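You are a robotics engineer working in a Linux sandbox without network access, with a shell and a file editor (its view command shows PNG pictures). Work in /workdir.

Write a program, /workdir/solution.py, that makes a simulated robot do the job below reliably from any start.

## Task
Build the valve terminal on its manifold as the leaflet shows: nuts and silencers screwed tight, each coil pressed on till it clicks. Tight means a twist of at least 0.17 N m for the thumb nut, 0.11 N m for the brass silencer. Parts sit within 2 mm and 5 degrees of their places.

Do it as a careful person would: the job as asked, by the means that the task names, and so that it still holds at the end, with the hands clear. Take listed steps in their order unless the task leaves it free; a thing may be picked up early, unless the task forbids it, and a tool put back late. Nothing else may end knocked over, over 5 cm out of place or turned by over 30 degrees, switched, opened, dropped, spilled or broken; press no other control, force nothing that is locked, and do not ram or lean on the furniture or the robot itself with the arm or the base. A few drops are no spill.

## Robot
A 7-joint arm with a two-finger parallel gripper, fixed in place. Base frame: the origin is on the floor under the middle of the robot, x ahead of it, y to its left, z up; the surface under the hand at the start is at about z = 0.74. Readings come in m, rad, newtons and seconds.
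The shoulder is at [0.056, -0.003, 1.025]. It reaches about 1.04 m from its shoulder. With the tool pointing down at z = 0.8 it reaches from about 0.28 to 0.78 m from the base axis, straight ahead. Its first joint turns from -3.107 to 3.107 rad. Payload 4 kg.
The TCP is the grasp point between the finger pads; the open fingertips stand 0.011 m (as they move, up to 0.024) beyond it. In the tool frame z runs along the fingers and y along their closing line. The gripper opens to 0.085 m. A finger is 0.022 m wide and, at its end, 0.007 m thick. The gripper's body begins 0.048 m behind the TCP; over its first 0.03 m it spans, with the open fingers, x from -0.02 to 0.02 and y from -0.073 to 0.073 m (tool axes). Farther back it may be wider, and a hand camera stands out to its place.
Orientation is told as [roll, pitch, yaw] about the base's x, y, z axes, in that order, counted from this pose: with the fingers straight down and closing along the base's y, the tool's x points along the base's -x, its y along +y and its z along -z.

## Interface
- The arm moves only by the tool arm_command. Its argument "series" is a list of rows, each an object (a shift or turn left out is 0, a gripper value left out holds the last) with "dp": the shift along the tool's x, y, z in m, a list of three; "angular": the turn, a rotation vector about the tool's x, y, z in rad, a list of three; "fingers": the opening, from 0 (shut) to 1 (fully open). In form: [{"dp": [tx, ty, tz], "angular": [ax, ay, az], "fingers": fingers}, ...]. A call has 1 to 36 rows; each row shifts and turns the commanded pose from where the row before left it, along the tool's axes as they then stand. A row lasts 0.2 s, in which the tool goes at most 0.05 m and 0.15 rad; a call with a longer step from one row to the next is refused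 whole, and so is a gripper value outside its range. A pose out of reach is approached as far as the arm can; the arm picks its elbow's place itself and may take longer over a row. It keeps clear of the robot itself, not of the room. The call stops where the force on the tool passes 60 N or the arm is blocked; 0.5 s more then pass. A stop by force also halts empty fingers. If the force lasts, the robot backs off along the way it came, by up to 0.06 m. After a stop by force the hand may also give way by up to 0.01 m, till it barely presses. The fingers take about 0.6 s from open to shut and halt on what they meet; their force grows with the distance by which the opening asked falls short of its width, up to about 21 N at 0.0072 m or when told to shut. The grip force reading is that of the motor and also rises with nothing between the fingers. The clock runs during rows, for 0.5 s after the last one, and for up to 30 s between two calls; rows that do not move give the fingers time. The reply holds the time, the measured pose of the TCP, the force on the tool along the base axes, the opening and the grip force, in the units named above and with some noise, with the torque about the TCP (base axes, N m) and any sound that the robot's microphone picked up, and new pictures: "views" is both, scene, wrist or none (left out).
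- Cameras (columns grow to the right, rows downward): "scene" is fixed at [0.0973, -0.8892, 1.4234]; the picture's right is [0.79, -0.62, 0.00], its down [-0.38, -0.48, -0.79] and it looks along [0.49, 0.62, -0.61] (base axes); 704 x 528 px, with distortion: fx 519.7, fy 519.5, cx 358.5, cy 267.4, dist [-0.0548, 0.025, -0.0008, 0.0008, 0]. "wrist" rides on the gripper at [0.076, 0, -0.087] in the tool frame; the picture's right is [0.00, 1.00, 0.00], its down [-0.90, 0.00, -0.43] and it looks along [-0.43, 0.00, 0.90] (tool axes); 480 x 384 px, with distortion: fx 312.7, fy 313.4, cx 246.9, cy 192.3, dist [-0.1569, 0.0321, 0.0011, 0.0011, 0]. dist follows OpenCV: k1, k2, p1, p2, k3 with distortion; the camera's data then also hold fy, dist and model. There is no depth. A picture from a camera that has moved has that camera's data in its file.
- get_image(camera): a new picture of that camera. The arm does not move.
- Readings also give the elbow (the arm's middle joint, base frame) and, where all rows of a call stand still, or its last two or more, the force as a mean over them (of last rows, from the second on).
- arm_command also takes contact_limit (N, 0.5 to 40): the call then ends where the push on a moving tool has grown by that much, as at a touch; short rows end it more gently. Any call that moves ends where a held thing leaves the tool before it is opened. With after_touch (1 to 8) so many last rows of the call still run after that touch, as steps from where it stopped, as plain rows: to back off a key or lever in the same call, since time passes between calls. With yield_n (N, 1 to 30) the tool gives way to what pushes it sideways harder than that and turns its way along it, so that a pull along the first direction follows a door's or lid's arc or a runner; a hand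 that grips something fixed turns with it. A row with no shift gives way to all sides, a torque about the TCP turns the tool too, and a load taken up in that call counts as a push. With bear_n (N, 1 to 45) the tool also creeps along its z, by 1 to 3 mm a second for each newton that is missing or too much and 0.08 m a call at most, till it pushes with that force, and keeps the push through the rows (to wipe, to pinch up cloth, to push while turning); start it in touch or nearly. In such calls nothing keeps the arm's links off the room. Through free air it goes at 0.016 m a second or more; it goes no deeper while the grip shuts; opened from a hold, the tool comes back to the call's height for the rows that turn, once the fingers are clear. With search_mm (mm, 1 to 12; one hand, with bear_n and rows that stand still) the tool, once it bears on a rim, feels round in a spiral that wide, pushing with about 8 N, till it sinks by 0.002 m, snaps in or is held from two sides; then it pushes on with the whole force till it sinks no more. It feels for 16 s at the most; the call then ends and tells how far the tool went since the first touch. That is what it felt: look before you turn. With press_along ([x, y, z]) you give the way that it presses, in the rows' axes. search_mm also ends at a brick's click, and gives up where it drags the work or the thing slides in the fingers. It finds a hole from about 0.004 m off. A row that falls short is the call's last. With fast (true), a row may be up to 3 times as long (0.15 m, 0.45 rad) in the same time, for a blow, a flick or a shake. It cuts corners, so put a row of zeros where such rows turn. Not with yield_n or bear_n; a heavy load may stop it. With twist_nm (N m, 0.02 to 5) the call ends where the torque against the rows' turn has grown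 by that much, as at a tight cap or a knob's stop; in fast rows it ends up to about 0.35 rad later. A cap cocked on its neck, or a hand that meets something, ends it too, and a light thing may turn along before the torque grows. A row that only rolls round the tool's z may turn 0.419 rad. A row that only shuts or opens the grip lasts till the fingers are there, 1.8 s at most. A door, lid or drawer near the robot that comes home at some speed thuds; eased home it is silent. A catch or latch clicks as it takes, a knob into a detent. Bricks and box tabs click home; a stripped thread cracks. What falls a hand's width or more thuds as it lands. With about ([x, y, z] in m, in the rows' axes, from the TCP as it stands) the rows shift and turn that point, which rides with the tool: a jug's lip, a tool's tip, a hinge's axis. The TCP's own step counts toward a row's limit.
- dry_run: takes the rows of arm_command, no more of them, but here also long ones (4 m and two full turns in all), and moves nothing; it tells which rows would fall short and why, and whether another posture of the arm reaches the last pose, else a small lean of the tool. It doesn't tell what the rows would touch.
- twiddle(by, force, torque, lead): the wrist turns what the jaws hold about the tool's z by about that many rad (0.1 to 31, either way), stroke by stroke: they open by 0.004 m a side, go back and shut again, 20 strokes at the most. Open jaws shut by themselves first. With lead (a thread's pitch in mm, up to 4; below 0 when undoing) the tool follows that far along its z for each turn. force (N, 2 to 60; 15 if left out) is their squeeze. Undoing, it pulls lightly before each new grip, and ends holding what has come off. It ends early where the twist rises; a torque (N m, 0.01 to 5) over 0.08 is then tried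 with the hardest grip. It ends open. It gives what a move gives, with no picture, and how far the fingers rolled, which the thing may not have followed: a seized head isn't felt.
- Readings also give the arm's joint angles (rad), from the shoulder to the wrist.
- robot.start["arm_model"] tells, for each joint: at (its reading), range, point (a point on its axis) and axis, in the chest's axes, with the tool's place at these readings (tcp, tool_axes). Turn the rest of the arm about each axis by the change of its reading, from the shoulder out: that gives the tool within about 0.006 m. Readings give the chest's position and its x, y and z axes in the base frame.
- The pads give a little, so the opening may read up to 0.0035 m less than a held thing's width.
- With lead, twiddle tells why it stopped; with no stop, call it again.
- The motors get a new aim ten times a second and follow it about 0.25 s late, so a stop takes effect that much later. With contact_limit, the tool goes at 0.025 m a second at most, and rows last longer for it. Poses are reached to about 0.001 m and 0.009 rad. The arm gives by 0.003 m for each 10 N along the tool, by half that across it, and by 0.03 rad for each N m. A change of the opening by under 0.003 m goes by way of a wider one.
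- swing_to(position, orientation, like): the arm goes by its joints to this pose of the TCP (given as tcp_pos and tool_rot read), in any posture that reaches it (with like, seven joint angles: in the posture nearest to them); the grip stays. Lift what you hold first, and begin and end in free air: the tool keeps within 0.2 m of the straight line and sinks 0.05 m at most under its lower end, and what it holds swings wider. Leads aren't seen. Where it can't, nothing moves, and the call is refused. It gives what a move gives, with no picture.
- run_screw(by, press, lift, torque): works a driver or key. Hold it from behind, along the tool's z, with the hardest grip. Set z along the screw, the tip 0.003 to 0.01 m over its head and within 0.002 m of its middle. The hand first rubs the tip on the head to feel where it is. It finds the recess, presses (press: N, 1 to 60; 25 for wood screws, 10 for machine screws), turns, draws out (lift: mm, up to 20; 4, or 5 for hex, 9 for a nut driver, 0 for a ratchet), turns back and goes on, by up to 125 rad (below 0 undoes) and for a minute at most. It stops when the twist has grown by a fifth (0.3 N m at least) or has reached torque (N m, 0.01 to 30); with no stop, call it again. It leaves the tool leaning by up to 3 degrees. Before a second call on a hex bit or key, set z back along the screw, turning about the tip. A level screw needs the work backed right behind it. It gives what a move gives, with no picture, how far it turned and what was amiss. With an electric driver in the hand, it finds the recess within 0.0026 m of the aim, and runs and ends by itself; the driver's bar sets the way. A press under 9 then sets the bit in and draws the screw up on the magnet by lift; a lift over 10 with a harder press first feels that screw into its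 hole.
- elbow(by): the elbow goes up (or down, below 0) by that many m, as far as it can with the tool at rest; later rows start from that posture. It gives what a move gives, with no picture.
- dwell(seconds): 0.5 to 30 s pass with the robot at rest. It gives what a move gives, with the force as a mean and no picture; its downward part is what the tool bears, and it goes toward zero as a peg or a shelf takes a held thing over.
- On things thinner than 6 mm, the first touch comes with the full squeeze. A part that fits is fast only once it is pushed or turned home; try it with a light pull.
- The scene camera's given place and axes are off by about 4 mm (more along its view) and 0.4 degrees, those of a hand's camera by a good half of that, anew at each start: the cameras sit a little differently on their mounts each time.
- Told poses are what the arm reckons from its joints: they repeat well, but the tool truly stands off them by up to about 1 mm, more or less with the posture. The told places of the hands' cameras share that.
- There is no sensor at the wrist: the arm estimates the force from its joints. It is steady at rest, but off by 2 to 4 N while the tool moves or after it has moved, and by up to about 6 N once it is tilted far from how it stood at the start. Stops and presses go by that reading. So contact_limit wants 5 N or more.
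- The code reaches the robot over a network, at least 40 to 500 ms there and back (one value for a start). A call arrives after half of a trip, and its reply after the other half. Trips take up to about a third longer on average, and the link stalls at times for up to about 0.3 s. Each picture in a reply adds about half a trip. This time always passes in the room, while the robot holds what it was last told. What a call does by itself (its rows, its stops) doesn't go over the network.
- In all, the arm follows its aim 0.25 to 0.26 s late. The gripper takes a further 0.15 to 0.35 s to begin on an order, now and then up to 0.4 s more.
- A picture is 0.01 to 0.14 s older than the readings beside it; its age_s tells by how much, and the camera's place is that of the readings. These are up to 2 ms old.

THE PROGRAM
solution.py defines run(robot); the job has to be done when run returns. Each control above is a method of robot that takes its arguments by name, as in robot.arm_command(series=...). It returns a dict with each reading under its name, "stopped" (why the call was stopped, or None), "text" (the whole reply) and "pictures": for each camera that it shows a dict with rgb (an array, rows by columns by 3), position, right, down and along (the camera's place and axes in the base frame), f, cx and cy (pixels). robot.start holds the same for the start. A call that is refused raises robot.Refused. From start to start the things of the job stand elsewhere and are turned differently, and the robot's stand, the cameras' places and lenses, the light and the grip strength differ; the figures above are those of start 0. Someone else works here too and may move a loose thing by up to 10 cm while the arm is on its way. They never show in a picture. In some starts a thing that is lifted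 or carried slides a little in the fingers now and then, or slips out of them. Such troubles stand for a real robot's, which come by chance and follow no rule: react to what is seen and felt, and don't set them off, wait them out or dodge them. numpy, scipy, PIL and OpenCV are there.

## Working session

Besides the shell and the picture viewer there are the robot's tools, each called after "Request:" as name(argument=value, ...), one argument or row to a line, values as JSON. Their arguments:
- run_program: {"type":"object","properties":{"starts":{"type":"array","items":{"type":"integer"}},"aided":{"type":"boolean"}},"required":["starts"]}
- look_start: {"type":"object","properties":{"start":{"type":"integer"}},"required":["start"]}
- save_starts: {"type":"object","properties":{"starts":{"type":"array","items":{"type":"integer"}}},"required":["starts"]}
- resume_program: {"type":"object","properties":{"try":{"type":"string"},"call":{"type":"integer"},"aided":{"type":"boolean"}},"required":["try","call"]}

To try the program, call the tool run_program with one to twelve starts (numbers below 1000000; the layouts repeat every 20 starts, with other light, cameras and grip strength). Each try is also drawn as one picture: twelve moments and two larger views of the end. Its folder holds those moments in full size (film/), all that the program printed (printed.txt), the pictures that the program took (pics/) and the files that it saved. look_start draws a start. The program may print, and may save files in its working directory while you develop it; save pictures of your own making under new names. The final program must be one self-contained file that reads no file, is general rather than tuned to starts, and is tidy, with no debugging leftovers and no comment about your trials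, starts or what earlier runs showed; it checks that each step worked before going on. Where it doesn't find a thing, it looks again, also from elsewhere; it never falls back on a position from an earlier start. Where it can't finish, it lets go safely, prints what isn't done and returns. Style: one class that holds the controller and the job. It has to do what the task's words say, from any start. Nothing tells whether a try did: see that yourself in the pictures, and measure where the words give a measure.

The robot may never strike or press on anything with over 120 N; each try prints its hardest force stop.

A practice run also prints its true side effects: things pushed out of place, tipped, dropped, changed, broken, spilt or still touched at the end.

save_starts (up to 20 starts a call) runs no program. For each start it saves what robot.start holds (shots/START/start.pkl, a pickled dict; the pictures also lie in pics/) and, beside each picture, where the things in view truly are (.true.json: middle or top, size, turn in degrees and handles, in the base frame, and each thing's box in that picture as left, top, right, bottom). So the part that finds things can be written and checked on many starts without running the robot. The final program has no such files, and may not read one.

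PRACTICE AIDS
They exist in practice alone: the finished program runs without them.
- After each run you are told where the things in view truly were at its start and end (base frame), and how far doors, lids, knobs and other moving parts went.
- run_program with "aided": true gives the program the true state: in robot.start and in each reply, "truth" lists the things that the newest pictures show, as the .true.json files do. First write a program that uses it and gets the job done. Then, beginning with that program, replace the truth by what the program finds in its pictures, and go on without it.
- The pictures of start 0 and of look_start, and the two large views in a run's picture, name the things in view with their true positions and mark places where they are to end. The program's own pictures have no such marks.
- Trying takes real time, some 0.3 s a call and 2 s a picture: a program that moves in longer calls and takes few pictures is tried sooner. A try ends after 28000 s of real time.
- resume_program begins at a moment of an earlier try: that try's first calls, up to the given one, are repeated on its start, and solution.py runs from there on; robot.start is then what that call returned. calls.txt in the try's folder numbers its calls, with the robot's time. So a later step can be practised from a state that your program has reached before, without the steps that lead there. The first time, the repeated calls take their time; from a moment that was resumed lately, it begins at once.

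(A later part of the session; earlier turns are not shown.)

```bash
cd /workdir && ls && cat src/1_head.py
```

```text
dev
pics
runs
shots
solution.py
src
start0
"""Builds the pneumatic valve terminal on its manifold, in the order of the leaflet.

The wrist camera is calibrated on the manifold's hole pattern.  Parts are found by fitting
their shapes to the pictures, gripped where a model of the hand clears everything around
them, measured again in the fingers and fed onto their seats by touch.  A part that lies,
stands on its head or is only reached with a leaning hand is first stood on a free spot.

Lengths are in millimetres and angles in radians; a pose is a 4 x 4 matrix.
"""
from types import SimpleNamespace as Record

import cv2
import numpy as np
from numpy.lib.stride_tricks import sliding_window_view
from numpy.linalg import inv, norm
from scipy.optimize import least_squares
from scipy.spatial.transform import Rotation

X, Y, Z = np.eye(3)
PI = np.pi


# ---------------------------------------------------------------------------- geometry

def shift(x=0.0, y=0.0, z=0.0):
    pose = np.eye(4)
    pose[:3, 3] = x, y, z
    return pose


def turn(rotation_vector):
    pose = np.eye(4)
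    pose[:3, :3] = cv2.Rodrigues(np.array(rotation_vector, float))[0]
    return pose


def rotation_of(pose):
    return Rotation.from_matrix(pose[:3, :3]).as_rotvec()


def turn_onto(a, b):
    """The shortest rotation vector that takes the unit vector a to b."""
    axis = np.cross(a, b)
    return axis / max(norm(axis), 1e-12) * np.arctan2(norm(axis), a @ b)


def moved_to(pose, position):
    pose = pose.copy()
    pose[:3, 3] = position
    return pose


def apply(pose, points):
    return np.asarray(points, float) @ pose[:3, :3].T + pose[:3, 3]


def unit(vectors):
    return vectors / np.maximum(norm(vectors, axis=-1, keepdims=True), 1e-12)


def wrap(angle):
    return (angle + PI) % (2 * PI) - PI


def ramp(value, low, high):
    return np.clip((value - low) / (high - low), 0, 1)


def box(x, y, z, colour=None, rounded=False):
    """A solid block; each extent is a (from, to) pair, or one number for both ways."""
    low, high = np.array([sorted(e) if np.ndim(e) else (-e, e) for e in (x, y, z)], float).T
    return Record(pose=shift(*(low + high) / 2), half=(high - low) / 2, colour=colour,
                  rounded=rounded)


def rod(radius, z, colour=None, x=0.0, y=0.0):
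    """A solid upright cylinder."""
    return box((x - radius, x + radius), (y - radius, y + radius), z, colour, rounded=True)


def spot(radius, z, colour=None, x=0.0):
    """A hole's mouth or a round mark on a level face."""
    return rod(radius, (z - 0.02, z + 0.02), colour, x)


def placed(pose, solids):
    return [Record(**{**vars(s), "pose": pose @ s.pose}) for s in solids]


def distance(solids, points, far=60.0):
    """Signed distance from each point to the nearest solid, at most `far`."""
    flat = points.reshape(-1, 3)
    nearest = np.full(len(flat), far)
    low, high = flat.min(0) - far, flat.max(0) + far
    for s in solids:
        centre, axes = s.pose[:3, 3], s.pose[:3, :3]
        extent = np.abs(axes) @ s.half
        if (centre + extent < low).any() or (centre - extent > high).any():
            continue
        x, y, z = np.abs(axes.T @ (flat - centre).T)
        if s.rounded:
            side = np.hypot(x, y) - s.half[0]
        else:
            side = _outside(x - s.half[0], y - s.half[1])
        nearest = np.minimum(nearest, _outside(side, z - s.half[2]))
    return nearest.reshape(points.shape[:-1])


def _outside(a, b):
    return np.where((a > 0) & (b > 0), np.sqrt(a * a + b * b), np.maximum(a, b))


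def skin(solids, spacing):
    """Points spread over the surfaces of the solids."""
    points = []
    for s in solids:
        ticks = [np.linspace(-1, 1, int(2 * h / spacing) + 2) for h in s.half]
        grid = np.stack(np.meshgrid(*ticks), -1).reshape(-1, 3)
        grid = grid[np.abs(grid).max(1) == 1]
        if s.rounded:
            grid[:, :2] = unit(grid[:, :2]) * np.abs(grid[:, :2]).max(1, keepdims=True)
        points.append(apply(s.pose, grid * s.half))
    return np.concatenate(points)


# ---------------------------------------------------------------------------- the robot

DOWN = turn(PI * Y)
SHOULDER = np.array([60.0, 0.0, 1025.0])
UPPER_ARM, FOREARM, HAND_LENGTH = 420.8, 314.3, 309.5
REACH = 724.0
FULLY_OPEN = 85.0
CAMERA_AT = np.array([76.0, 0.0, -87.0])
CAMERA_SIGHT = unit(np.array([-0.31, 0.0, 0.95]))
ROW_SHIFT, ROW_TURN, ROWS_PER_CALL = 46.0, 0.145, 36


def fingertip(opening):
    """How far the fingertips stand beyond the TCP."""
    return np.sqrt(57.15 ** 2 - (opening / 2 - 5.5) ** 2) - 32.4


def finger_solids(opening):
    pad, tip = opening / 2, fingertip(opening)
    solids = []
    for side in (-1, 1):
        solids += [box(11, (side * pad, side * (pad + 7)), (tip - 38, tip)),
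                   box(8, (side * (pad + 7), side * (pad + 13.5)), (tip - 38, tip - 6.5)),
                   box(14, (side * pad, side * (pad + 20)), (tip - 45, tip - 38)),
                   box(18, (side * pad, side * (pad + 33)), (tip - 56, tip - 45)),
                   box(20, (0, side * min(pad + 43, 74)), (-50, tip - 56))]
    return solids


HAND_BODY = [box(20, 74, (-100, -50)), rod(40, (-200, -100)), rod(48, (-350, -200)),
             box((-57, -30), 22, (-121, -83)), box((37, 100), 16, (-125, -82)),
             box((37, 81), 50, (-168, -136))]


# ---------------------------------------------------------------------------- the parts
# A part's frame lies in the middle of its foot, with z up and x along its length.

def valve_shape(colour):
    return [box(32, 11, (0, 26), colour), rod(3.8, (26, 46), x=19), spot(3, 26, "yellow", -26)]


SHAPES = {
    "seal plate": [box(32, 11, (0, 4), "green")]
    + [spot(2.8, z, x=x) for x in (-23, -11, 0, 11, 23) for z in (0, 4)],
    "blue valve": valve_shape("blue"),
    "red valve": valve_shape("red"),
    "blanking block": [box(32, 11, (0, 26), "dark")],
    "clamp bar": [box(121, 9, (0, 8), "yellow")]
    + [spot(3.4, z, x=x) for x in (-110, 110) for z in (0, 8)],
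    "thumb nut": [rod(12, (6, 18)), rod(6.8, (0, 6)), spot(3, 18, "dark"), spot(3.3, 0, "dark")],
    "solenoid coil": [rod(11, (0, 14.5), "dark"), rod(11, (14.5, 20), "yellow"),
                      rod(11, (20, 27), "dark"), rod(4, (27, 31))],
    "brass silencer": [rod(10, (17, 42), "brown"), rod(10.3, (8, 17)), rod(5, (0, 8))],
}


# ---------------------------------------------------------------------------- the station
# The station's frame lies in the middle of the manifold's top face, with x towards the
# fittings at its back and y towards valve place 1.

TABLE_HEIGHT = 740.0
TABLE, BOARD = -34.0, -26.0
PLACES = (76, 38, 0, -38, -76)
VALVE_ORDER = ("blue valve", "red valve", "blanking block", "blue valve", "red valve")
AIR_HOLES = np.array([(x, y, 0.0) for y in PLACES for x in (-11, 0, 11)])
STUDS = ((-10, 110), (-10, -110))
PORTS = ((18, 148), (18, -148))
MANIFOLD = ([box(57, 178, (TABLE, BOARD)), box(38, 166, (BOARD, 0)),
             box((38, 53), 90, (BOARD, -8))]
            + [box((x - 2.5, x + 2.5), (y - 2.5, y + 2.5), (0, 12))
               for y in PLACES for x in (-23, 23)]
            + [rod(3.5, (0, 48), x=x, y=y) for x, y in STUDS])
LEAFLET = [box(1, 207, (0, 300))]
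LEAFLET_POSE = shift(205, 0, TABLE) @ turn(0.524 * Y)
NEIGHBOURS = [box((-110, 170), (-900, -470), (TABLE, 0)),
              box((70, 170), (-900, -480), (TABLE, 90))]
```

```bash
cd /workdir && cat src/2_arm.py && cat dev/collect.py
```

```text
class ValveTerminalJob:
    """The arm's controller, its eyes and the assembly job."""

    def __init__(self, robot):
        self.robot = robot
        self._note(robot.start)
        self.aim = self.tool.copy()
        self.mount = np.eye(4)
        self.white = None
        self.station = None
        self.fixtures = {}
        self.parts = []
        self.held = None

    # ------------------------------------------------------------------------ moving

    def _note(self, reply):
        self.reply = reply
        attitude = turn(Rotation.from_euler("xyz", reply["tool_rot"]).as_rotvec()) @ DOWN
        self.tool = moved_to(attitude, 1000 * np.array(reply["tcp_pos"]))
        self.opening = float(np.clip(1000 * reply["width"], 0, FULLY_OPEN))
        return reply

    def _follow(self, poses, opening=None, **options):
        """Sends one row for each pose; False if the arm was stopped on the way."""
        for first in range(0, len(poses), ROWS_PER_CALL):
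            rows = []
            for pose in poses[first:first + ROWS_PER_CALL]:
                step = inv(self.aim) @ pose
                rows.append({"dp": (step[:3, 3] / 1000).tolist(),
                             "angular": rotation_of(step).tolist()})
                self.aim = pose
            if opening is not None:
                rows[0]["fingers"] = opening / FULLY_OPEN
            if self._note(self.robot.arm_command(series=rows, **options))["stopped"]:
                self.aim = self.tool.copy()
                return False
        lag = inv(self.aim) @ self.tool
        if norm(self.reply["contact_force"]) < 4:
            gain = 1.0 if norm(lag[:3, 3]) > 3 or norm(rotation_of(lag)) > 0.02 else 0.4
            self.aim = self.aim @ shift(*gain * lag[:3, 3]) @ turn(gain * rotation_of(lag))
        return True

    @staticmethod
    def _wrist(tool):
        """The wrist's distance from the shoulder, its bend and its roll, with the elbow up."""
        wrist = apply(tool, -HAND_LENGTH * Z) - SHOULDER
        span = norm(wrist)
        along = wrist / span
        above = unit(Z - along * along[2])
        forward = min((span ** 2 + UPPER_ARM ** 2 - FOREARM ** 2) / (2 * span), UPPER_ARM)
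        elbow = forward * along + np.sqrt(UPPER_ARM ** 2 - forward ** 2) * above
        forearm = unit(wrist - elbow)
        hinge = unit(np.cross(forearm, tool[:3, 2]))
        return (span, np.arccos(forearm @ tool[:3, 2]),
                np.arctan2(-hinge @ tool[:3, 0], -hinge @ tool[:3, 1]))

    def _reaches(self, tool):
        span, bend, roll = self._wrist(tool)
        return 250 < span <= REACH and 0.2 < bend < 1.98 and abs(roll) < 2.85

    @staticmethod
    def _within_reach(tool):
        """The pose, drawn in level towards the robot as far as the arm's length asks."""
        wrist = apply(tool, -HAND_LENGTH * Z) - SHOULDER
        excess = norm(wrist[:2]) - np.sqrt(max(REACH ** 2 - wrist[2] ** 2, 0))
        return shift(*-max(excess, 0) * unit(wrist[:2])) @ tool

    @staticmethod
    def _lean_and_yaw(tool):
        lean = turn_onto(-Z, tool[:3, 2])
        level = turn(-lean) @ tool
        return lean, np.arctan2(-level[0, 1], level[1, 1])

    def _line(self, start, goal, stride=ROW_SHIFT):
        """Poses along a straight line, turning the way round that the wrist's roll allows."""
        (lean0, yaw0), (lean1, yaw1) = self._lean_and_yaw(start), self._lean_and_yaw(goal)
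        travel = goal[:3, 3] - start[:3, 3]

        def between(share, spin):
            attitude = turn(lean0 + share * (lean1 - lean0)) @ turn((yaw0 + share * spin) * Z)
            return moved_to(attitude @ DOWN, start[:3, 3] + share * travel)

        spin = wrap(yaw1 - yaw0)
        if abs(spin) > 0.05 or norm(travel[:2]) > 20:
            rolls = [self._wrist(between(s, spin))[2] for s in np.linspace(0, 1, 9)]
            roll = np.unwrap([self.reply["joint angles"][6]] + rolls)[-1]
            spin -= roll - wrap(roll)
        count = int(max(norm(travel) / stride, (abs(spin) + norm(lean1 - lean0)) / ROW_TURN)) + 1
        return [between(k / count, spin) for k in range(1, count + 1)]

    def _slide(self, goal, stride=ROW_SHIFT, **options):
        return self._follow(self._line(self.aim, goal, stride), **options)

    def _obstacles(self, without=None):
        solids = [s for group in self.fixtures.values() for s in group]
        for part in self.parts:
            if part is not without and part is not self.held:
                solids += placed(part.pose, SHAPES[part.kind])
        return solids

    def _hand_points(self, opening, spacing=5.0):
        return np.concatenate([skin(finger_solids(opening), spacing), skin(HAND_BODY, 14)])

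    def _travel(self, goal, opening=None, **options):
        """Goes to a pose: straight if that is free, else over the top, else round the front."""
        points = self._hand_points(max(self.opening, opening or 0), 11)
        if self.held:
            points = np.vstack([points, skin(placed(self.held.grip, SHAPES[self.held.kind]), 11)])
        solids = self._obstacles()

        def room(pose):
            return distance(solids, apply(pose, points), 15.0).min()

        def raised(pose, height, back=0.0):
            inwards = -back * unit(pose[:2, 3])
            return self._within_reach(shift(*inwards, max(height - pose[2, 3], 0)) @ pose)

        def rows(corners):
            poses = [self.aim]
            for corner in corners:
                if norm(corner - poses[-1]) > 1e-6 or corner is goal:
                    poses += [self._within_reach(p) for p in self._line(poses[-1], corner, 42)]
            return poses

        needed = min(14.0, room(self.aim) - 0.5, room(goal) - 0.5)
        routes = [[goal]]
        for height, back in ((90, 0), (165, 0), (165, 100), (220, 200)):
            height += TABLE_HEIGHT
            routes.append([raised(self.aim, height), raised(self.aim, height, back),
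                           raised(goal, height, back), raised(goal, height), goal])
        for corners in routes:
            poses = rows(corners)
            halfway = [(a + b) / 2 for a, b in zip(poses, poses[1:])]
            if all(room(p) >= needed for p in poses[1:-1] + halfway):
                break
        path = [poses[0]]
        for pose in poses[1:]:
            far = norm(pose[:3, 3] - path[-1][:3, 3]) > ROW_SHIFT
            path += self._line(path[-1], pose) if far else [pose]
        return self._follow(path[1:], opening, **options)

    def _raise_elbow(self):
        if abs(self.reply["joint angles"][2]) > 0.6 and abs(self._wrist(self.tool)[2]) < 2.6:
            self._note(self.robot.elbow(by=0.3))

    # ------------------------------------------------------------------------ seeing

    def _view(self, picture, on_wrist=True):
        told = np.eye(4)
        u, _, v = np.linalg.svd(np.array([picture[k] for k in ("right", "down", "along")]).T)
        told[:3, :3], told[:3, 3] = u @ v, 1000 * np.array(picture["position"])
        lens = np.array([[picture["f"], 0, picture["cx"]],
                         [0, picture.get("fy", picture["f"]), picture["cy"]], [0, 0, 1]])
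        return Record(rgb=np.asarray(picture["rgb"]), told=told, lens=lens, tool=self.tool,
                      pose=told @ self.mount if on_wrist else told, opening=self.opening,
                      dist=np.array(picture.get("dist", np.zeros(5)), float), on_wrist=on_wrist)

    def _snap(self):
        """A wrist picture with the arm at rest."""
        self._note(self.robot.dwell(seconds=0.5))
        return self._view(self.robot.get_image(camera="wrist")["pictures"]["wrist"])

    @staticmethod
    def _project(view, points, pose=None):
        pose = view.pose if pose is None else pose
        local = (points - pose[:3, 3]) @ pose[:3, :3]
        x, y = np.moveaxis(local[..., :2] / np.maximum(local[..., 2:], 1.0), -1, 0)
        r2 = np.minimum(x * x + y * y, 2.0)
        k1, k2, p1, p2, k3 = view.dist
        radial = 1 + r2 * (k1 + r2 * (k2 + r2 * k3))
        bent = np.stack([x * (radial + 2 * p1 * y + 2 * p2 * x) + p2 * r2,
                         y * (radial + 2 * p2 * x + 2 * p1 * y) + p1 * r2], -1)
        return np.clip(bent * np.diag(view.lens)[:2] + view.lens[:2, 2], -3000, 3000)

    @staticmethod
    def _at_height(view, pixels, height):
        """Where the rays through the pixels meet a level plane."""
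        flat = cv2.undistortPoints(np.array(pixels, float).reshape(-1, 1, 2), view.lens, view.dist)
        rays = np.c_[flat[:, 0], np.ones(len(flat))] @ view.pose[:3, :3].T
        return view.pose[:3, 3] + rays * (height - view.pose[2, 3]) / np.minimum(rays[:, 2:], -0.05)

    def _look(self, target, span, unlike=(), yaws=None, leans=(0.0, 0.3, 0.55, 0.8)):
        """Looks at a point from about `span` away, from another side than the views `unlike`."""
        outwards = unit(np.r_[target[:2] - SHOULDER[:2], 0])
        roll_now = self.reply["joint angles"][6]
        solids, points = self._obstacles(), self._hand_points(FULLY_OPEN, 11)
        if yaws is None:
            yaws = self._lean_and_yaw(self.aim)[1] + np.arange(16) * PI / 8
        options = []
        for yaw in yaws:
            for lean in leans:
                attitude = turn(lean * np.cross(outwards, Z)) @ turn(yaw * Z) @ DOWN
                sight = apply(attitude, CAMERA_SIGHT)
                alike = max([sight @ unit(target - v.pose[:3, 3]) for v in unlike], default=0)
                for extra in (0, 30, 70):
                    eye = target - (span + extra) * sight
                    tool = moved_to(attitude, eye - apply(attitude, CAMERA_AT))
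                    if self._reaches(tool):
                        cost = (0.4 * abs(self._wrist(tool)[2] - roll_now) + lean + extra / 50
                                + 4 * (1 + sight[2]) + 3 * ramp(alike, 0.87, 1.0))
                        options.append((cost, tool, eye))
        options.sort(key=lambda option: option[0])
        around = target + 13 * np.array([X, -X, Y, -Y])
        exposed = around[distance(solids, around) > 0]
        best = None
        for cost, tool, eye in options:
            if best and cost > best[0]:
                break
            if distance(solids, apply(tool, points), 15.0).min() < 15:
                continue
            if len(exposed):
                rays = exposed[:, None] + np.linspace(0.08, 0.9, 40)[:, None] * (eye - exposed)[:, None]
                cost += 3 * np.mean(distance(solids, rays, 1.0).min(1) < 0)
            if not best or cost < best[0]:
                best = cost, tool
        if not best:
            return None
        self._travel(best[1], None if self.held else FULLY_OPEN)
        self._raise_elbow()
        return self._snap()

    # ------------------------------------------------------------------------ the manifold

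    @staticmethod
    def _dark_dots(view):
        """Centres of small round dark spots on a bright ground."""
        grey = cv2.cvtColor(view.rgb, cv2.COLOR_RGB2GRAY).astype(np.float32)
        disc = cv2.getStructuringElement(cv2.MORPH_ELLIPSE, (19, 19))
        ground = cv2.morphologyEx(grey, cv2.MORPH_CLOSE, disc)
        depth = 1 - grey / np.maximum(ground, 1)
        mask = (depth > 0.5) & (ground > 0.45 * np.median(grey))
        _, labels, stats, _ = cv2.connectedComponentsWithStats(mask.astype(np.uint8))
        dots = []
        for label, (_, _, w, h, area) in enumerate(stats):
            if 5 <= area <= 200 and area > 0.55 * w * h and max(w, h) <= 2 * min(w, h):
                rows, cols = np.nonzero(cv2.dilate((labels == label).astype(np.uint8), None))
                weights = ramp(depth[rows, cols], 0.15, 0.7)
                dots.append(np.average(np.c_[cols, rows], axis=0, weights=weights))
        return np.array(dots).reshape(-1, 2)

    def _match_manifold(self, view):
        """The station's pose from the pattern of air holes and the two ports, or None."""
        dots = self._dark_dots(view)
        if len(dots) < 10:
            return None
        dots = self._at_height(view, dots, TABLE_HEIGHT - TABLE)
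        grey = cv2.GaussianBlur(view.rgb.mean(2).astype(np.float32), (0, 0), 1.5)
        ports = np.array([(side * x, y, 0) for side in (1, -1) for x, y in PORTS])
        best = 9.0, None
        for a, b in np.argwhere(np.abs(norm(dots[:, None] - dots, axis=2) - 152) < 5):
            across = dots[a] - dots[b]
            pose = shift(*(dots[a] + dots[b]) / 2) @ turn(np.arctan2(-across[0], across[1]) * Z)
            misses = norm(apply(pose, AIR_HOLES)[:, None] - dots, axis=2).min(1)
            shade = self._sample(grey, self._project(view, apply(pose, ports))) + 1
            score = np.exp(-(misses / 2.5) ** 2).sum() + 2 * np.clip(
                np.log(shade[2:] / shade[:2]), -0.7, 0.7).sum()
            if score > best[0]:
                best = score, pose
        return best[1]

    @staticmethod
    def _sample(image, pixels):
        grid = pixels.reshape(len(pixels), -1, 2).astype(np.float32)
        values = cv2.remap(image, grid, None, cv2.INTER_LINEAR, borderMode=cv2.BORDER_REPLICATE)
        return values.reshape(pixels.shape[:-1] + image.shape[2:])

    def _calibrate(self, views):
        """Fits the station's pose and the camera's true mount; tells the holes' mean miss."""
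        dots = [self._dark_dots(view) for view in views]

        def poses(p):
            return shift(*p[:3]) @ turn(p[3] * Z), shift(*p[4:7]) @ turn(p[7:])

        def predicted(p):
            station, mount = poses(p)
            return [self._project(v, apply(station, AIR_HOLES), v.told @ mount) for v in views]

        p = np.r_[self.station[:3, 3], rotation_of(self.station)[2],
                  self.mount[:3, 3], rotation_of(self.mount)]
        for gate in (12.0, 5.0, 2.5):
            matches = []
            for holes, found in zip(predicted(p), dots):
                offsets = np.r_[found, [(-99, -99)]][None] - holes[:, None]
                trials = offsets.reshape(-1, 2)
                trials = np.r_[[(0, 0)], trials[norm(trials, axis=1) < gate]]
                misses = norm(offsets[None] - trials[:, None, None], axis=3)
                misses = misses[np.minimum(misses.min(2), 3).sum(1).argmin()]
                seen = misses.min(1) < 2.5
                matches.append((seen, found[misses.argmin(1)[seen]]))

            def residuals(p):
                errors = [(holes[seen] - found).ravel()
                          for holes, (seen, found) in zip(predicted(p), matches)]
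                priors = np.r_[(p[2] - TABLE_HEIGHT + TABLE) / 1.0, p[4:7] / 3, p[7:] / 0.004]
                return np.concatenate(errors + [priors])

            fit = least_squares(residuals, p, loss="soft_l1", x_scale="jac")
            p = fit.x
        self.station, self.mount = poses(p)
        for view in views:
            view.pose = view.told @ self.mount
        return np.sqrt(np.mean(fit.fun[:-7] ** 2)) if len(fit.fun) > 7 + 16 * len(views) else np.inf

    def _station_hints(self):
        """Where to look for the manifold: by the green seal plates, then all along the bench."""
        view = self._view(self.robot.start["pictures"]["scene"], on_wrist=False)
        rgb = view.rgb / np.median(view.rgb, axis=(0, 1))
        rows, cols = np.nonzero(rgb[..., 1] > 1.4 * rgb[..., [0, 2]].max(2) + 0.05)
        hints = []
        if len(rows):
            green = self._at_height(view, np.c_[cols, rows][::len(rows) // 600 + 1], TABLE_HEIGHT + 20)
            close = norm(green[:, None] - green, axis=2) < 110
            rack = green[close[close.sum(1).argmax()]].mean(0)
            hints.append(rack - 120 * unit(np.r_[rack[:2], 0]))
        return hints + [np.array([560 * np.cos(a), 560 * np.sin(a), TABLE_HEIGHT])
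                        for a in (0, 0.4, -0.4, 0.8, -0.8, 1.2, -1.2)]

    def _find_station(self):
        for hint in self._station_hints():
            yaw = np.arctan2(hint[1], hint[0]) + PI
            first = self._look(hint, 350, yaws=yaw + np.array([PI / 2, -PI / 2]))
            self.station = first and self._match_manifold(first)
            if self.station is None:
                continue
            self.fixtures = {"table": [box(2000, 2000, (0, TABLE_HEIGHT))],
                             "manifold": placed(self.station, MANIFOLD),
                             "neighbours": placed(self.station, NEIGHBOURS),
                             "leaflet": placed(self.station @ shift(-15) @ LEAFLET_POSE,
                                               [box((0, 40), 260, (0, 310))])}
            side = np.sign(self.reply["joint angles"][6])
            views = [first]
            for spin, lean in ((0.75, 0.55), (0.5, 0.0), (0.0, 0.0), (-0.5, 0.0)):
                views.append(self._look(self.station[:3, 3], 200, leans=(lean,),
                                        yaws=yaw + side * spin * PI * np.array([1, 0.8])))
            views = [view for view in views if view]
            if len(views) > 2 and self._calibrate(views) < 0.8:
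                self.fixtures["manifold"] = placed(self.station, MANIFOLD)
                return views
        return None


import pickle
class Dev(ValveTerminalJob):
    def __init__(s,robot):
        s.truth={}; s.log=[]; super().__init__(robot); s.tag='cal'; s.add(robot.start)
    def add(s,r):
        for t in r.get('truth',[]): s.truth[(t['name'],tuple(t['centre']))]=t
    def _snap(s):
        s._note(s.robot.dwell(seconds=0.5))
        r=s.robot.get_image(camera='wrist'); s.add(r)
        v=s._view(r['pictures']['wrist']); v.tag=s.tag; s.log.append(v)
        print(s.tag,s.reply['time'],s.tool[:3,3].round(),'q',np.round(s.reply['joint angles'],2),np.round(s._wrist(s.tool),2),'lag',round(norm(s.tool[:3,3]-s.aim[:3,3]),1))
        return v
    def _note(s,r):
        if r['stopped'] or 'reach' in r['text']: print('!!',r['stopped'],[l for l in r['text'].split('\n') if 'reach' in l])
        return super()._note(r)
def run(robot):
    j=Dev(robot); np.set_printoptions(precision=3,suppress=True)
    views=j._find_station()
    print('station',j.station[:3,3],rotation_of(j.station),j.mount[:3,3],rotation_of(j.mount)*1000,j._calibrate(views))
    j.tag='survey'
    for x,y in ((-170,0),(-170,190),(-170,380),(20,400),(200,350),(60,210),(60,-200),(210,-330),(20,-380),(-170,-380),(-170,-190)):
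        if not j._look(apply(j.station,(x,y,TABLE)),310): print('no look',x,y)
    T=[t for t in j.truth.values() if t['name'] in SHAPES and t['name'] not in('seal plate',)]
    for t in T:
        c=np.array(t['centre'])*1000
        j.fixtures[str(c)]=[] if t['name']=='clamp bar' else []
    pos=j.tool[:3,3]
    while T:
        t=min(T,key=lambda t:norm(np.array(t['centre'])*1000-pos)); T.remove(t); pos=np.array(t['centre'])*1000
        j.tag=t['name']; v=j._look(np.r_[pos[:2],752],205)
        if not v: print('no look',t); continue
        if t['name']=='thumb nut' or t['tilt']>2: j._look(np.r_[pos[:2],752],205,unlike=[v])
    sc=j._view(robot.start['pictures']['scene'],False); sc.tag='scene'
    for v in j.log+[sc]: v.rgb=cv2.imencode('.png',v.rgb)[1]
    pickle.dump(dict(views=j.log,scene=sc,truth=list(j.truth.values()),station=j.station,mount=j.mount),open('data.pkl','wb'))
    print('-'*1600)
```

```bash
cd /workdir && python - <<'E'
import re
s=open('src/2_arm.py').read()
s=s.replace("np.arctan2(-hinge @ tool[:3, 0], -hinge @ tool[:3, 1]))","np.arctan2(hinge @ tool[:3, 0], -hinge @ tool[:3, 1]))")
open('src/2_arm.py','w').write(s)
E
cat src/1_head.py src/2_arm.py dev/collect.py > solution.py; python -c "import solution"; python - <<'E'
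import json,glob
f=sorted(glob.glob('/workdir/shots/0/pics/*.true.json'))
print(f)
d=json.load(open(f[0])); print(type(d)); print(d[:3] if isinstance(d,list) else d)
E
```

```text
['/workdir/shots/0/pics/000_scene.true.json', '/workdir/shots/0/pics/000_wrist.true.json']
<class 'dict'>
{'time_s': 0.0, 'things': [{'name': 'seal plate', 'centre': [0.679, -0.097, 0.758], 'size': [0.022, 0.064, 0.004], 'yaw': -90.0, 'tilt': 0, 'foot_top_z': [0.756, 0.76], 'box': [332, 230, 359, 245]}, {'name': 'seal plate', 'centre': [0.679, -0.14, 0.758], 'size': [0.022, 0.064, 0.004], 'yaw': -90.0, 'tilt': 0, 'foot_top_z': [0.756, 0.76], 'box': [343, 239, 370, 254]}, {'name': 'seal plate', 'centre': [0.679, -0.183, 0.758], 'size': [0.022, 0.064, 0.004], 'yaw': -90.0, 'tilt': 0, 'foot_top_z': [0.756, 0.76], 'box': [354, 247, 383, 263]}, {'name': 'seal plate', 'centre': [0.679, -0.226, 0.758], 'size': [0.022, 0.064, 0.004], 'yaw': -90.0, 'tilt': 0, 'foot_top_z': [0.756, 0.76], 'box': [367, 256, 396, 272]}, {'name': 'seal plate', 'centre': [0.679, -0.269, 0.758], 'size': [0.022, 0.064, 0.004], 'yaw': -90.0, 'tilt': 0, 'foot_top_z': [0.756, 0.76], 'box': [380, 266, 409, 283]}, {'name': 'blue valve', 'centre': [0.383, -0.09, 0.763], 'size': [0.022, 0.064, 0.046], 'yaw': 145.0, 'tilt': 0, 'foot_top_z': [0.74, 0.786], 'box': [218, 273, 234, 303]}, {'name': 'red valve', 'centre': [0.398, 0.128, 0.763], 'size': [0.022, 0.064, 0.046], 'yaw': -47.0, 'tilt': 0, 'foot_top_z': [0.74, 0.786], 'box': [178, 220, 200, 251]}, {'name': 'blanking block', 'centre': [0.447, 0.034, 0.757], 'size': [0.022, 0.064, 0.026], 'yaw': 105.0, 'tilt': 8, 'foot_top_z': [0.74, 0.774], 'box': [212, 234, 241, 262]}, {'name': 'blue valve', 'centre': [0.767, 0.162, 0.763], 'size': [0.022, 0.064, 0.046], 'yaw': 152.0, 'tilt': 0,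 'foot_top_z': [0.74, 0.786], 'box': [308, 175, 319, 195]}, {'name': 'red valve', 'centre': [0.493, 0.113, 0.771], 'size': [0.022, 0.064, 0.046], 'yaw': 125.0, 'tilt': 0, 'foot_top_z': [0.748, 0.794], 'box': [218, 212, 239, 236]}, {'name': 'clamp bar', 'centre': [0.595, -0.412, 0.762], 'size': [0.242, 0.018, 0.008], 'yaw': 0.0, 'tilt': 0, 'foot_top_z': [0.758, 0.766], 'box': [357, 298, 461, 362]}, {'name': 'thumb nut', 'centre': [0.754, -0.572, 0.749], 'size': [0.024, 0.024, 0.018], 'yaw': 130.0, 'tilt': 0, 'foot_top_z': [0.74, 0.758], 'box': [529, 336, 544, 350]}, {'name': 'thumb nut', 'centre': [0.497, -0.553, 0.757], 'size': [0.024, 0.024, 0.018], 'yaw': -93.0, 'tilt': 0, 'foot_top_z': [0.748, 0.766], 'box': [420, 396, 436, 414]}, {'name': 'solenoid coil', 'centre': [0.786, -0.407, 0.753], 'size': [0.022, 0.022, 0.027], 'yaw': 131.0, 'tilt': 0, 'foot_top_z': [0.74, 0.767], 'box': [473, 281, 485, 298]}, {'name': 'solenoid coil', 'centre': [0.644, -0.337, 0.753], 'size': [0.022, 0.022, 0.027], 'yaw': -137.0, 'tilt': 0, 'foot_top_z': [0.74, 0.767], 'box': [398, 291, 410, 308]}, {'name': 'solenoid coil', 'centre': [0.33, -0.326, 0.753], 'size': [0.022, 0.022, 0.027], 'yaw': 37.0, 'tilt': 0, 'foot_top_z': [0.74, 0.767], 'box': [255, 361, 269, 381]}]}
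```

Request:
run_program(
  starts=[1],
  aided=true,
)

```text
start 1: the program ran to its end; ended at 137 s after 93 calls; force stops 0; side effects: none; picture: runs/009_start1/film.png
truly, at the start (base frame, m): seal plate middle [0.693, 0.243, 0.758], turned -92.0 degrees; seal plate middle [0.691, 0.2, 0.758], turned -92.0 degrees; seal plate middle [0.69, 0.157, 0.758], turned -92.0 degrees; seal plate middle [0.689, 0.114, 0.758], turned -92.0 degrees; seal plate middle [0.688, 0.071, 0.758], turned -92.0 degrees; blue valve middle [0.502, 0.55, 0.768], turned 35.0 degrees; red valve middle [0.447, 0.285, 0.763], turned 79.0 degrees; blanking block middle [0.598, 0.35, 0.761], turned 41.0 degrees; blue valve middle [0.578, 0.58, 0.763], turned -85.0 degrees; red valve middle [0.682, 0.392, 0.769], turned -32.0 degrees; clamp bar middle [0.595, -0.066, 0.762], turned -1.0 degrees; thumb nut middle [0.398, -0.223, 0.749], turned 10.0 degrees; thumb nut middle [0.75, -0.168, 0.749], turned 99.0 degrees; solenoid coil middle [0.647, -0.1, 0.761], turned -37.0 degrees; solenoid coil middle [0.373, -0.142, 0.753], turned 112.0 degrees; solenoid coil middle [0.522, -0.029, 0.755], turned -132.0 degrees
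truly, at the end (base frame, m): seal plate middle [0.693, 0.243, 0.758], turned -92.0 degrees; seal plate middle [0.691, 0.2, 0.758], turned -92.0 degrees; seal plate middle [0.69, 0.157, 0.758], turned -92.0 degrees; seal plate middle [0.689, 0.114, 0.758], turned -92.0 degrees; seal plate middle [0.688, 0.071, 0.758], turned -92.0 degrees; blue valve middle [0.502, 0.55, 0.768], turned 35.0 degrees; red valve middle [0.447, 0.285, 0.763], turned 79.0 degrees; blanking block middle [0.598, 0.35, 0.761], turned 41.0 degrees; blue valve middle [0.578, 0.58, 0.763], turned -85.0 degrees; red valve middle [0.682, 0.392, 0.769], turned -32.0 degrees; clamp bar middle [0.595, -0.066, 0.762], turned -1.0 degrees; thumb nut middle [0.398, -0.223, 0.749], turned 10.0 degrees; thumb nut middle [0.75, -0.168, 0.749], turned 99.0 degrees; solenoid coil middle [0.647, -0.1, 0.761], turned -37.0 degrees; solenoid coil middle [0.373, -0.142, 0.753], turned 112.0 degrees; solenoid coil middle [0.522, -0.029, 0.755], turned -132.0 degrees
0.3
solenoid coil 104.3 [ 362. -148.  860.] q [-0.7   0.38 -0.3   2.12  0.17  0.67  0.8 ] [367.51   0.66   0.98] lag 0.4
red valve 109.5 [444. 273. 860.] q [ 0.3   0.65 -0.48  1.68  0.36  0.91  0.38] [493.37   0.86   0.7 ] lag 0.4
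blanking block 113.2 [590. 340. 860.] q [ 0.43  0.95 -0.34  0.99  0.29  1.24  0.19] [646.73   1.22   0.35] lag 0.6
red valve 117.0 [645. 369. 853.] q [ 0.44  0.89 -0.26  1.18  0.29  0.8  -0.22] [611.98   0.78  -0.05] lag 0.9
red valve 121.9 [625. 369. 842.] q [ 0.61  0.76  0.05  1.6  -0.1   0.23 -1.15] [519.02   0.23  -1.28] lag 0.5
blue valve 126.6 [545. 559. 853.] q [ 0.87  0.99  0.04  0.92 -0.04  0.93 -1.1 ] [660.55   0.93  -1.12] lag 0.5
blue valve 130.8 [490. 553. 860.] q [ 0.92  1.16  0.05  0.48 -0.04  1.5  -1.15] [714.52   1.5   -1.17] lag 0.5
blue valve 136.4 [503. 538. 860.] q [ 0.84  1.15 -0.21  0.51  0.19  1.48  0.77] [710.89   1.48   0.82] lag 0.6
----------------------------------------------------------------------------------------------------------------------------------------------------------------------------------------------------------------------------------------------------------------------------------------------------------------------------------------------------------------------------------------------------------------------------------------------------------------------------------------------------------------------------------------------------------------------------------------------------------------------------------------------------------------------------------------------------------------------------------------------------------------------------------------------------------------------------------------------------------------------------------------------------------------------------------------------------------------------------------------------------------------------------------------------------------------------------------------------------------------------------------------------------------------------------------------------------------------------------------------------------------------------------------------------------------------------------------------------------------------------------------------------------------------------------------------------------------------------------------------------------------------------------------------------------------------------------------------------------------------------------------------------------------------
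```

```bash
cd /workdir && head -c 5000 runs/009_start1/printed.txt; ls runs/009_start1
```

```text
cal 4.2 [ 568.  157. 1007.] q [ 0.13  0.59 -0.31  1.2   0.18  1.38  1.36] [606.85   1.37   1.48] lag 0.8
cal 7.9 [562. 144. 878.] q [ 0.1   0.68 -0.3   1.48  0.22  1.01  1.34] [545.98   0.99   1.51] lag 0.7
cal 12.9 [546. 154. 878.] q [ 0.36  0.63  0.1   1.54 -0.08  0.98 -0.02] [534.79   0.97  -0.08] lag 0.5
cal 17.6 [552. 169. 877.] q [ 0.6   0.68  0.45  1.51 -0.33  1.03 -1.1 ] [544.14   0.99  -1.37] lag 0.5
station [560.225 159.722 773.871] [0.    0.    0.002] [ 0.537 -1.998 -3.251] [-1.134  3.404  0.753] 0.12517668892687817
survey 21.8 [406. 147. 948.] q [ 0.71  0.28  0.4   1.89 -0.13  1.   -0.91] [442.46   0.99  -1.05] lag 0.2
survey 26.4 [410. 344. 948.] q [ 0.92  0.52  0.22  1.5  -0.12  1.14 -0.93] [544.54   1.14  -1.04] lag 0.7
survey 30.1 [409. 541. 948.] q [ 1.04  0.9   0.14  0.76 -0.11  1.48 -0.82] [684.65   1.48  -0.86] lag 0.8
survey 34.5 [556. 518. 942.] q [ 0.85  0.86  0.12  0.92 -0.12  1.08 -0.61] [661.03   1.07  -0.67] lag 1.2
survey 38.3 [688. 448. 926.] q [ 0.65  0.85  0.09  1.1  -0.12  0.65 -0.41] [630.32   0.64  -0.47] lag 1.3
survey 42.6 [588. 338. 943.] q [ 0.62  0.63  0.09  1.36 -0.09  0.86 -0.37] [576.49   0.86  -0.42] lag 0.3
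survey 48.2 [641. -44. 948.] q [ 0.03  0.72  0.22  1.12 -0.15  1.31 -0.08] [626.43   1.3   -0.18] lag 0.8
survey 51.9 [ 730. -160.  944.] q [-0.14  0.78  0.2   1.07 -0.18  1.01  0.09] [636.13   1.01  -0.02] lag 0.6
survey 56.3 [ 601. -225.  947.] q [-0.3   0.74  0.21  1.1  -0.14  1.32  0.23] [629.24   1.31   0.14] lag 0.3
survey 60.1 [ 411. -226.  946.] q [-0.39  0.36  0.26  1.76 -0.11  1.03  0.43] [477.07   1.03   0.32] lag 1.2
survey 64.2 [408. -21. 946.] q [-0.07  0.22 -0.02  1.96  0.01  0.96  0.58] [418.1    0.96   0.58] lag 1.2
solenoid coil 68.5 [511. -36. 860.] q [-0.08  0.56 -0.    1.76  0.01  0.83  0.6 ] [475.14   0.83   0.6 ] lag 0.3
solenoid coil 73.7 [487. -40. 854.] q [-0.26  0.42 -0.2   2.15  0.24  0.29  1.18] [360.56   0.29   1.47] lag 0.5
clamp bar 77.6 [588. -77. 860.] q [-0.22  0.71 -0.13  1.46  0.1   0.98  0.98] [551.93   0.97   1.06] lag 0.5
solenoid coil 80.7 [ 639. -110.  860.] q [-0.25  0.83 -0.12  1.21  0.1   1.1   1.04] [606.25   1.1    1.1 ] lag 0.5
thumb nut 84.4 [ 742. -178.  860.] q [-0.28  1.19 -0.11  0.42  0.1   1.53  1.15] [718.81   1.53   1.17] lag 0.8
thumb nut 90.1 [ 744. -158.  859.] q [-0.2   1.17  0.13  0.47 -0.12  1.5  -0.78] [714.93   1.5   -0.81] lag 0.5
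thumb nut 95.0 [ 396. -211.  860.] q [-0.39  0.46  0.23  1.96 -0.15  0.74 -0.72] [420.96   0.73  -0.88] lag 0.3
thumb nut 100.7 [ 387. -229.  860.] q [-0.81  0.48 -0.28  1.93  0.19  0.75  0.95] [424.21   0.74   1.12] lag 0.3
solenoid coil 104.3 [ 362. -148.  860.] q [-0.7   0.38 -0.3   2.12  0.17  0.67  0.8 ] [367.51   0.66   0.98] lag 0.4
red valve 109.5 [444. 273. 860.] q [ 0.3   0.65 -0.48  1.68  0.36  0.91  0.38] [493.37   0.86   0.7 ] lag 0.4
blanking block 113.2 [590. 340. 860.] q [ 0.43  0.95 -0.34  0.99  0.29  1.24  0.19] [646.73   1.22   0.35] lag 0.6
red valve 117.0 [645. 369. 853.] q [ 0.44  0.89 -0.26  1.18  0.29  0.8  -0.22] [611.98   0.78  -0.05] lag 0.9
red valve 121.9 [625. 369. 842.] q [ 0.61  0.76  0.05  1.6  -0.1   0.23 -1.15] [519.02   0.23  -1.28] lag 0.5
blue valve 126.6 [545. 559. 853.] q [ 0.87  0.99  0.04  0.92 -0.04  0.93 -1.1 ] [660.55   0.93  -1.12] lag 0.5
blue valve 130.8 [490. 553. 860.] q [ 0.92  1.16  0.05  0.48 -0.04  1.5  -1.15] [714.52   1.5   -1.17] lag 0.5
blue valve 136.4 [503. 538. 860.] q [ 0.84  1.15 -0.21  0.51  0.19  1.48  0.77] [710.89   1.48   0.82] lag 0.6
--------------------------------------------------------------------------------------------------------------------------------------------------------------------------------------------------------------------------------------------------------------------------------------------------------------------------------------------------------------------------------------------------------------------------------------------------------------------------------------------------------------------------------------------------------------------------------------------------------------------------------------------------------------------------------------------------------------------------------------------------------------------------------------------------------------------------------------------------------------------------------------------------------------------------------------------------------------------------------------------------------------------------------------------------------------------------------------------------------------------------------------------------------------------------------------------------------------------------------------------------------------------------------------------------------------------------------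-------------------------------------------------------------------------------------------------------------------------------------------------------------------------------------------------------------------------calls.txt
data.pkl
film
film.png
pics
printed.txt
solution.py
```

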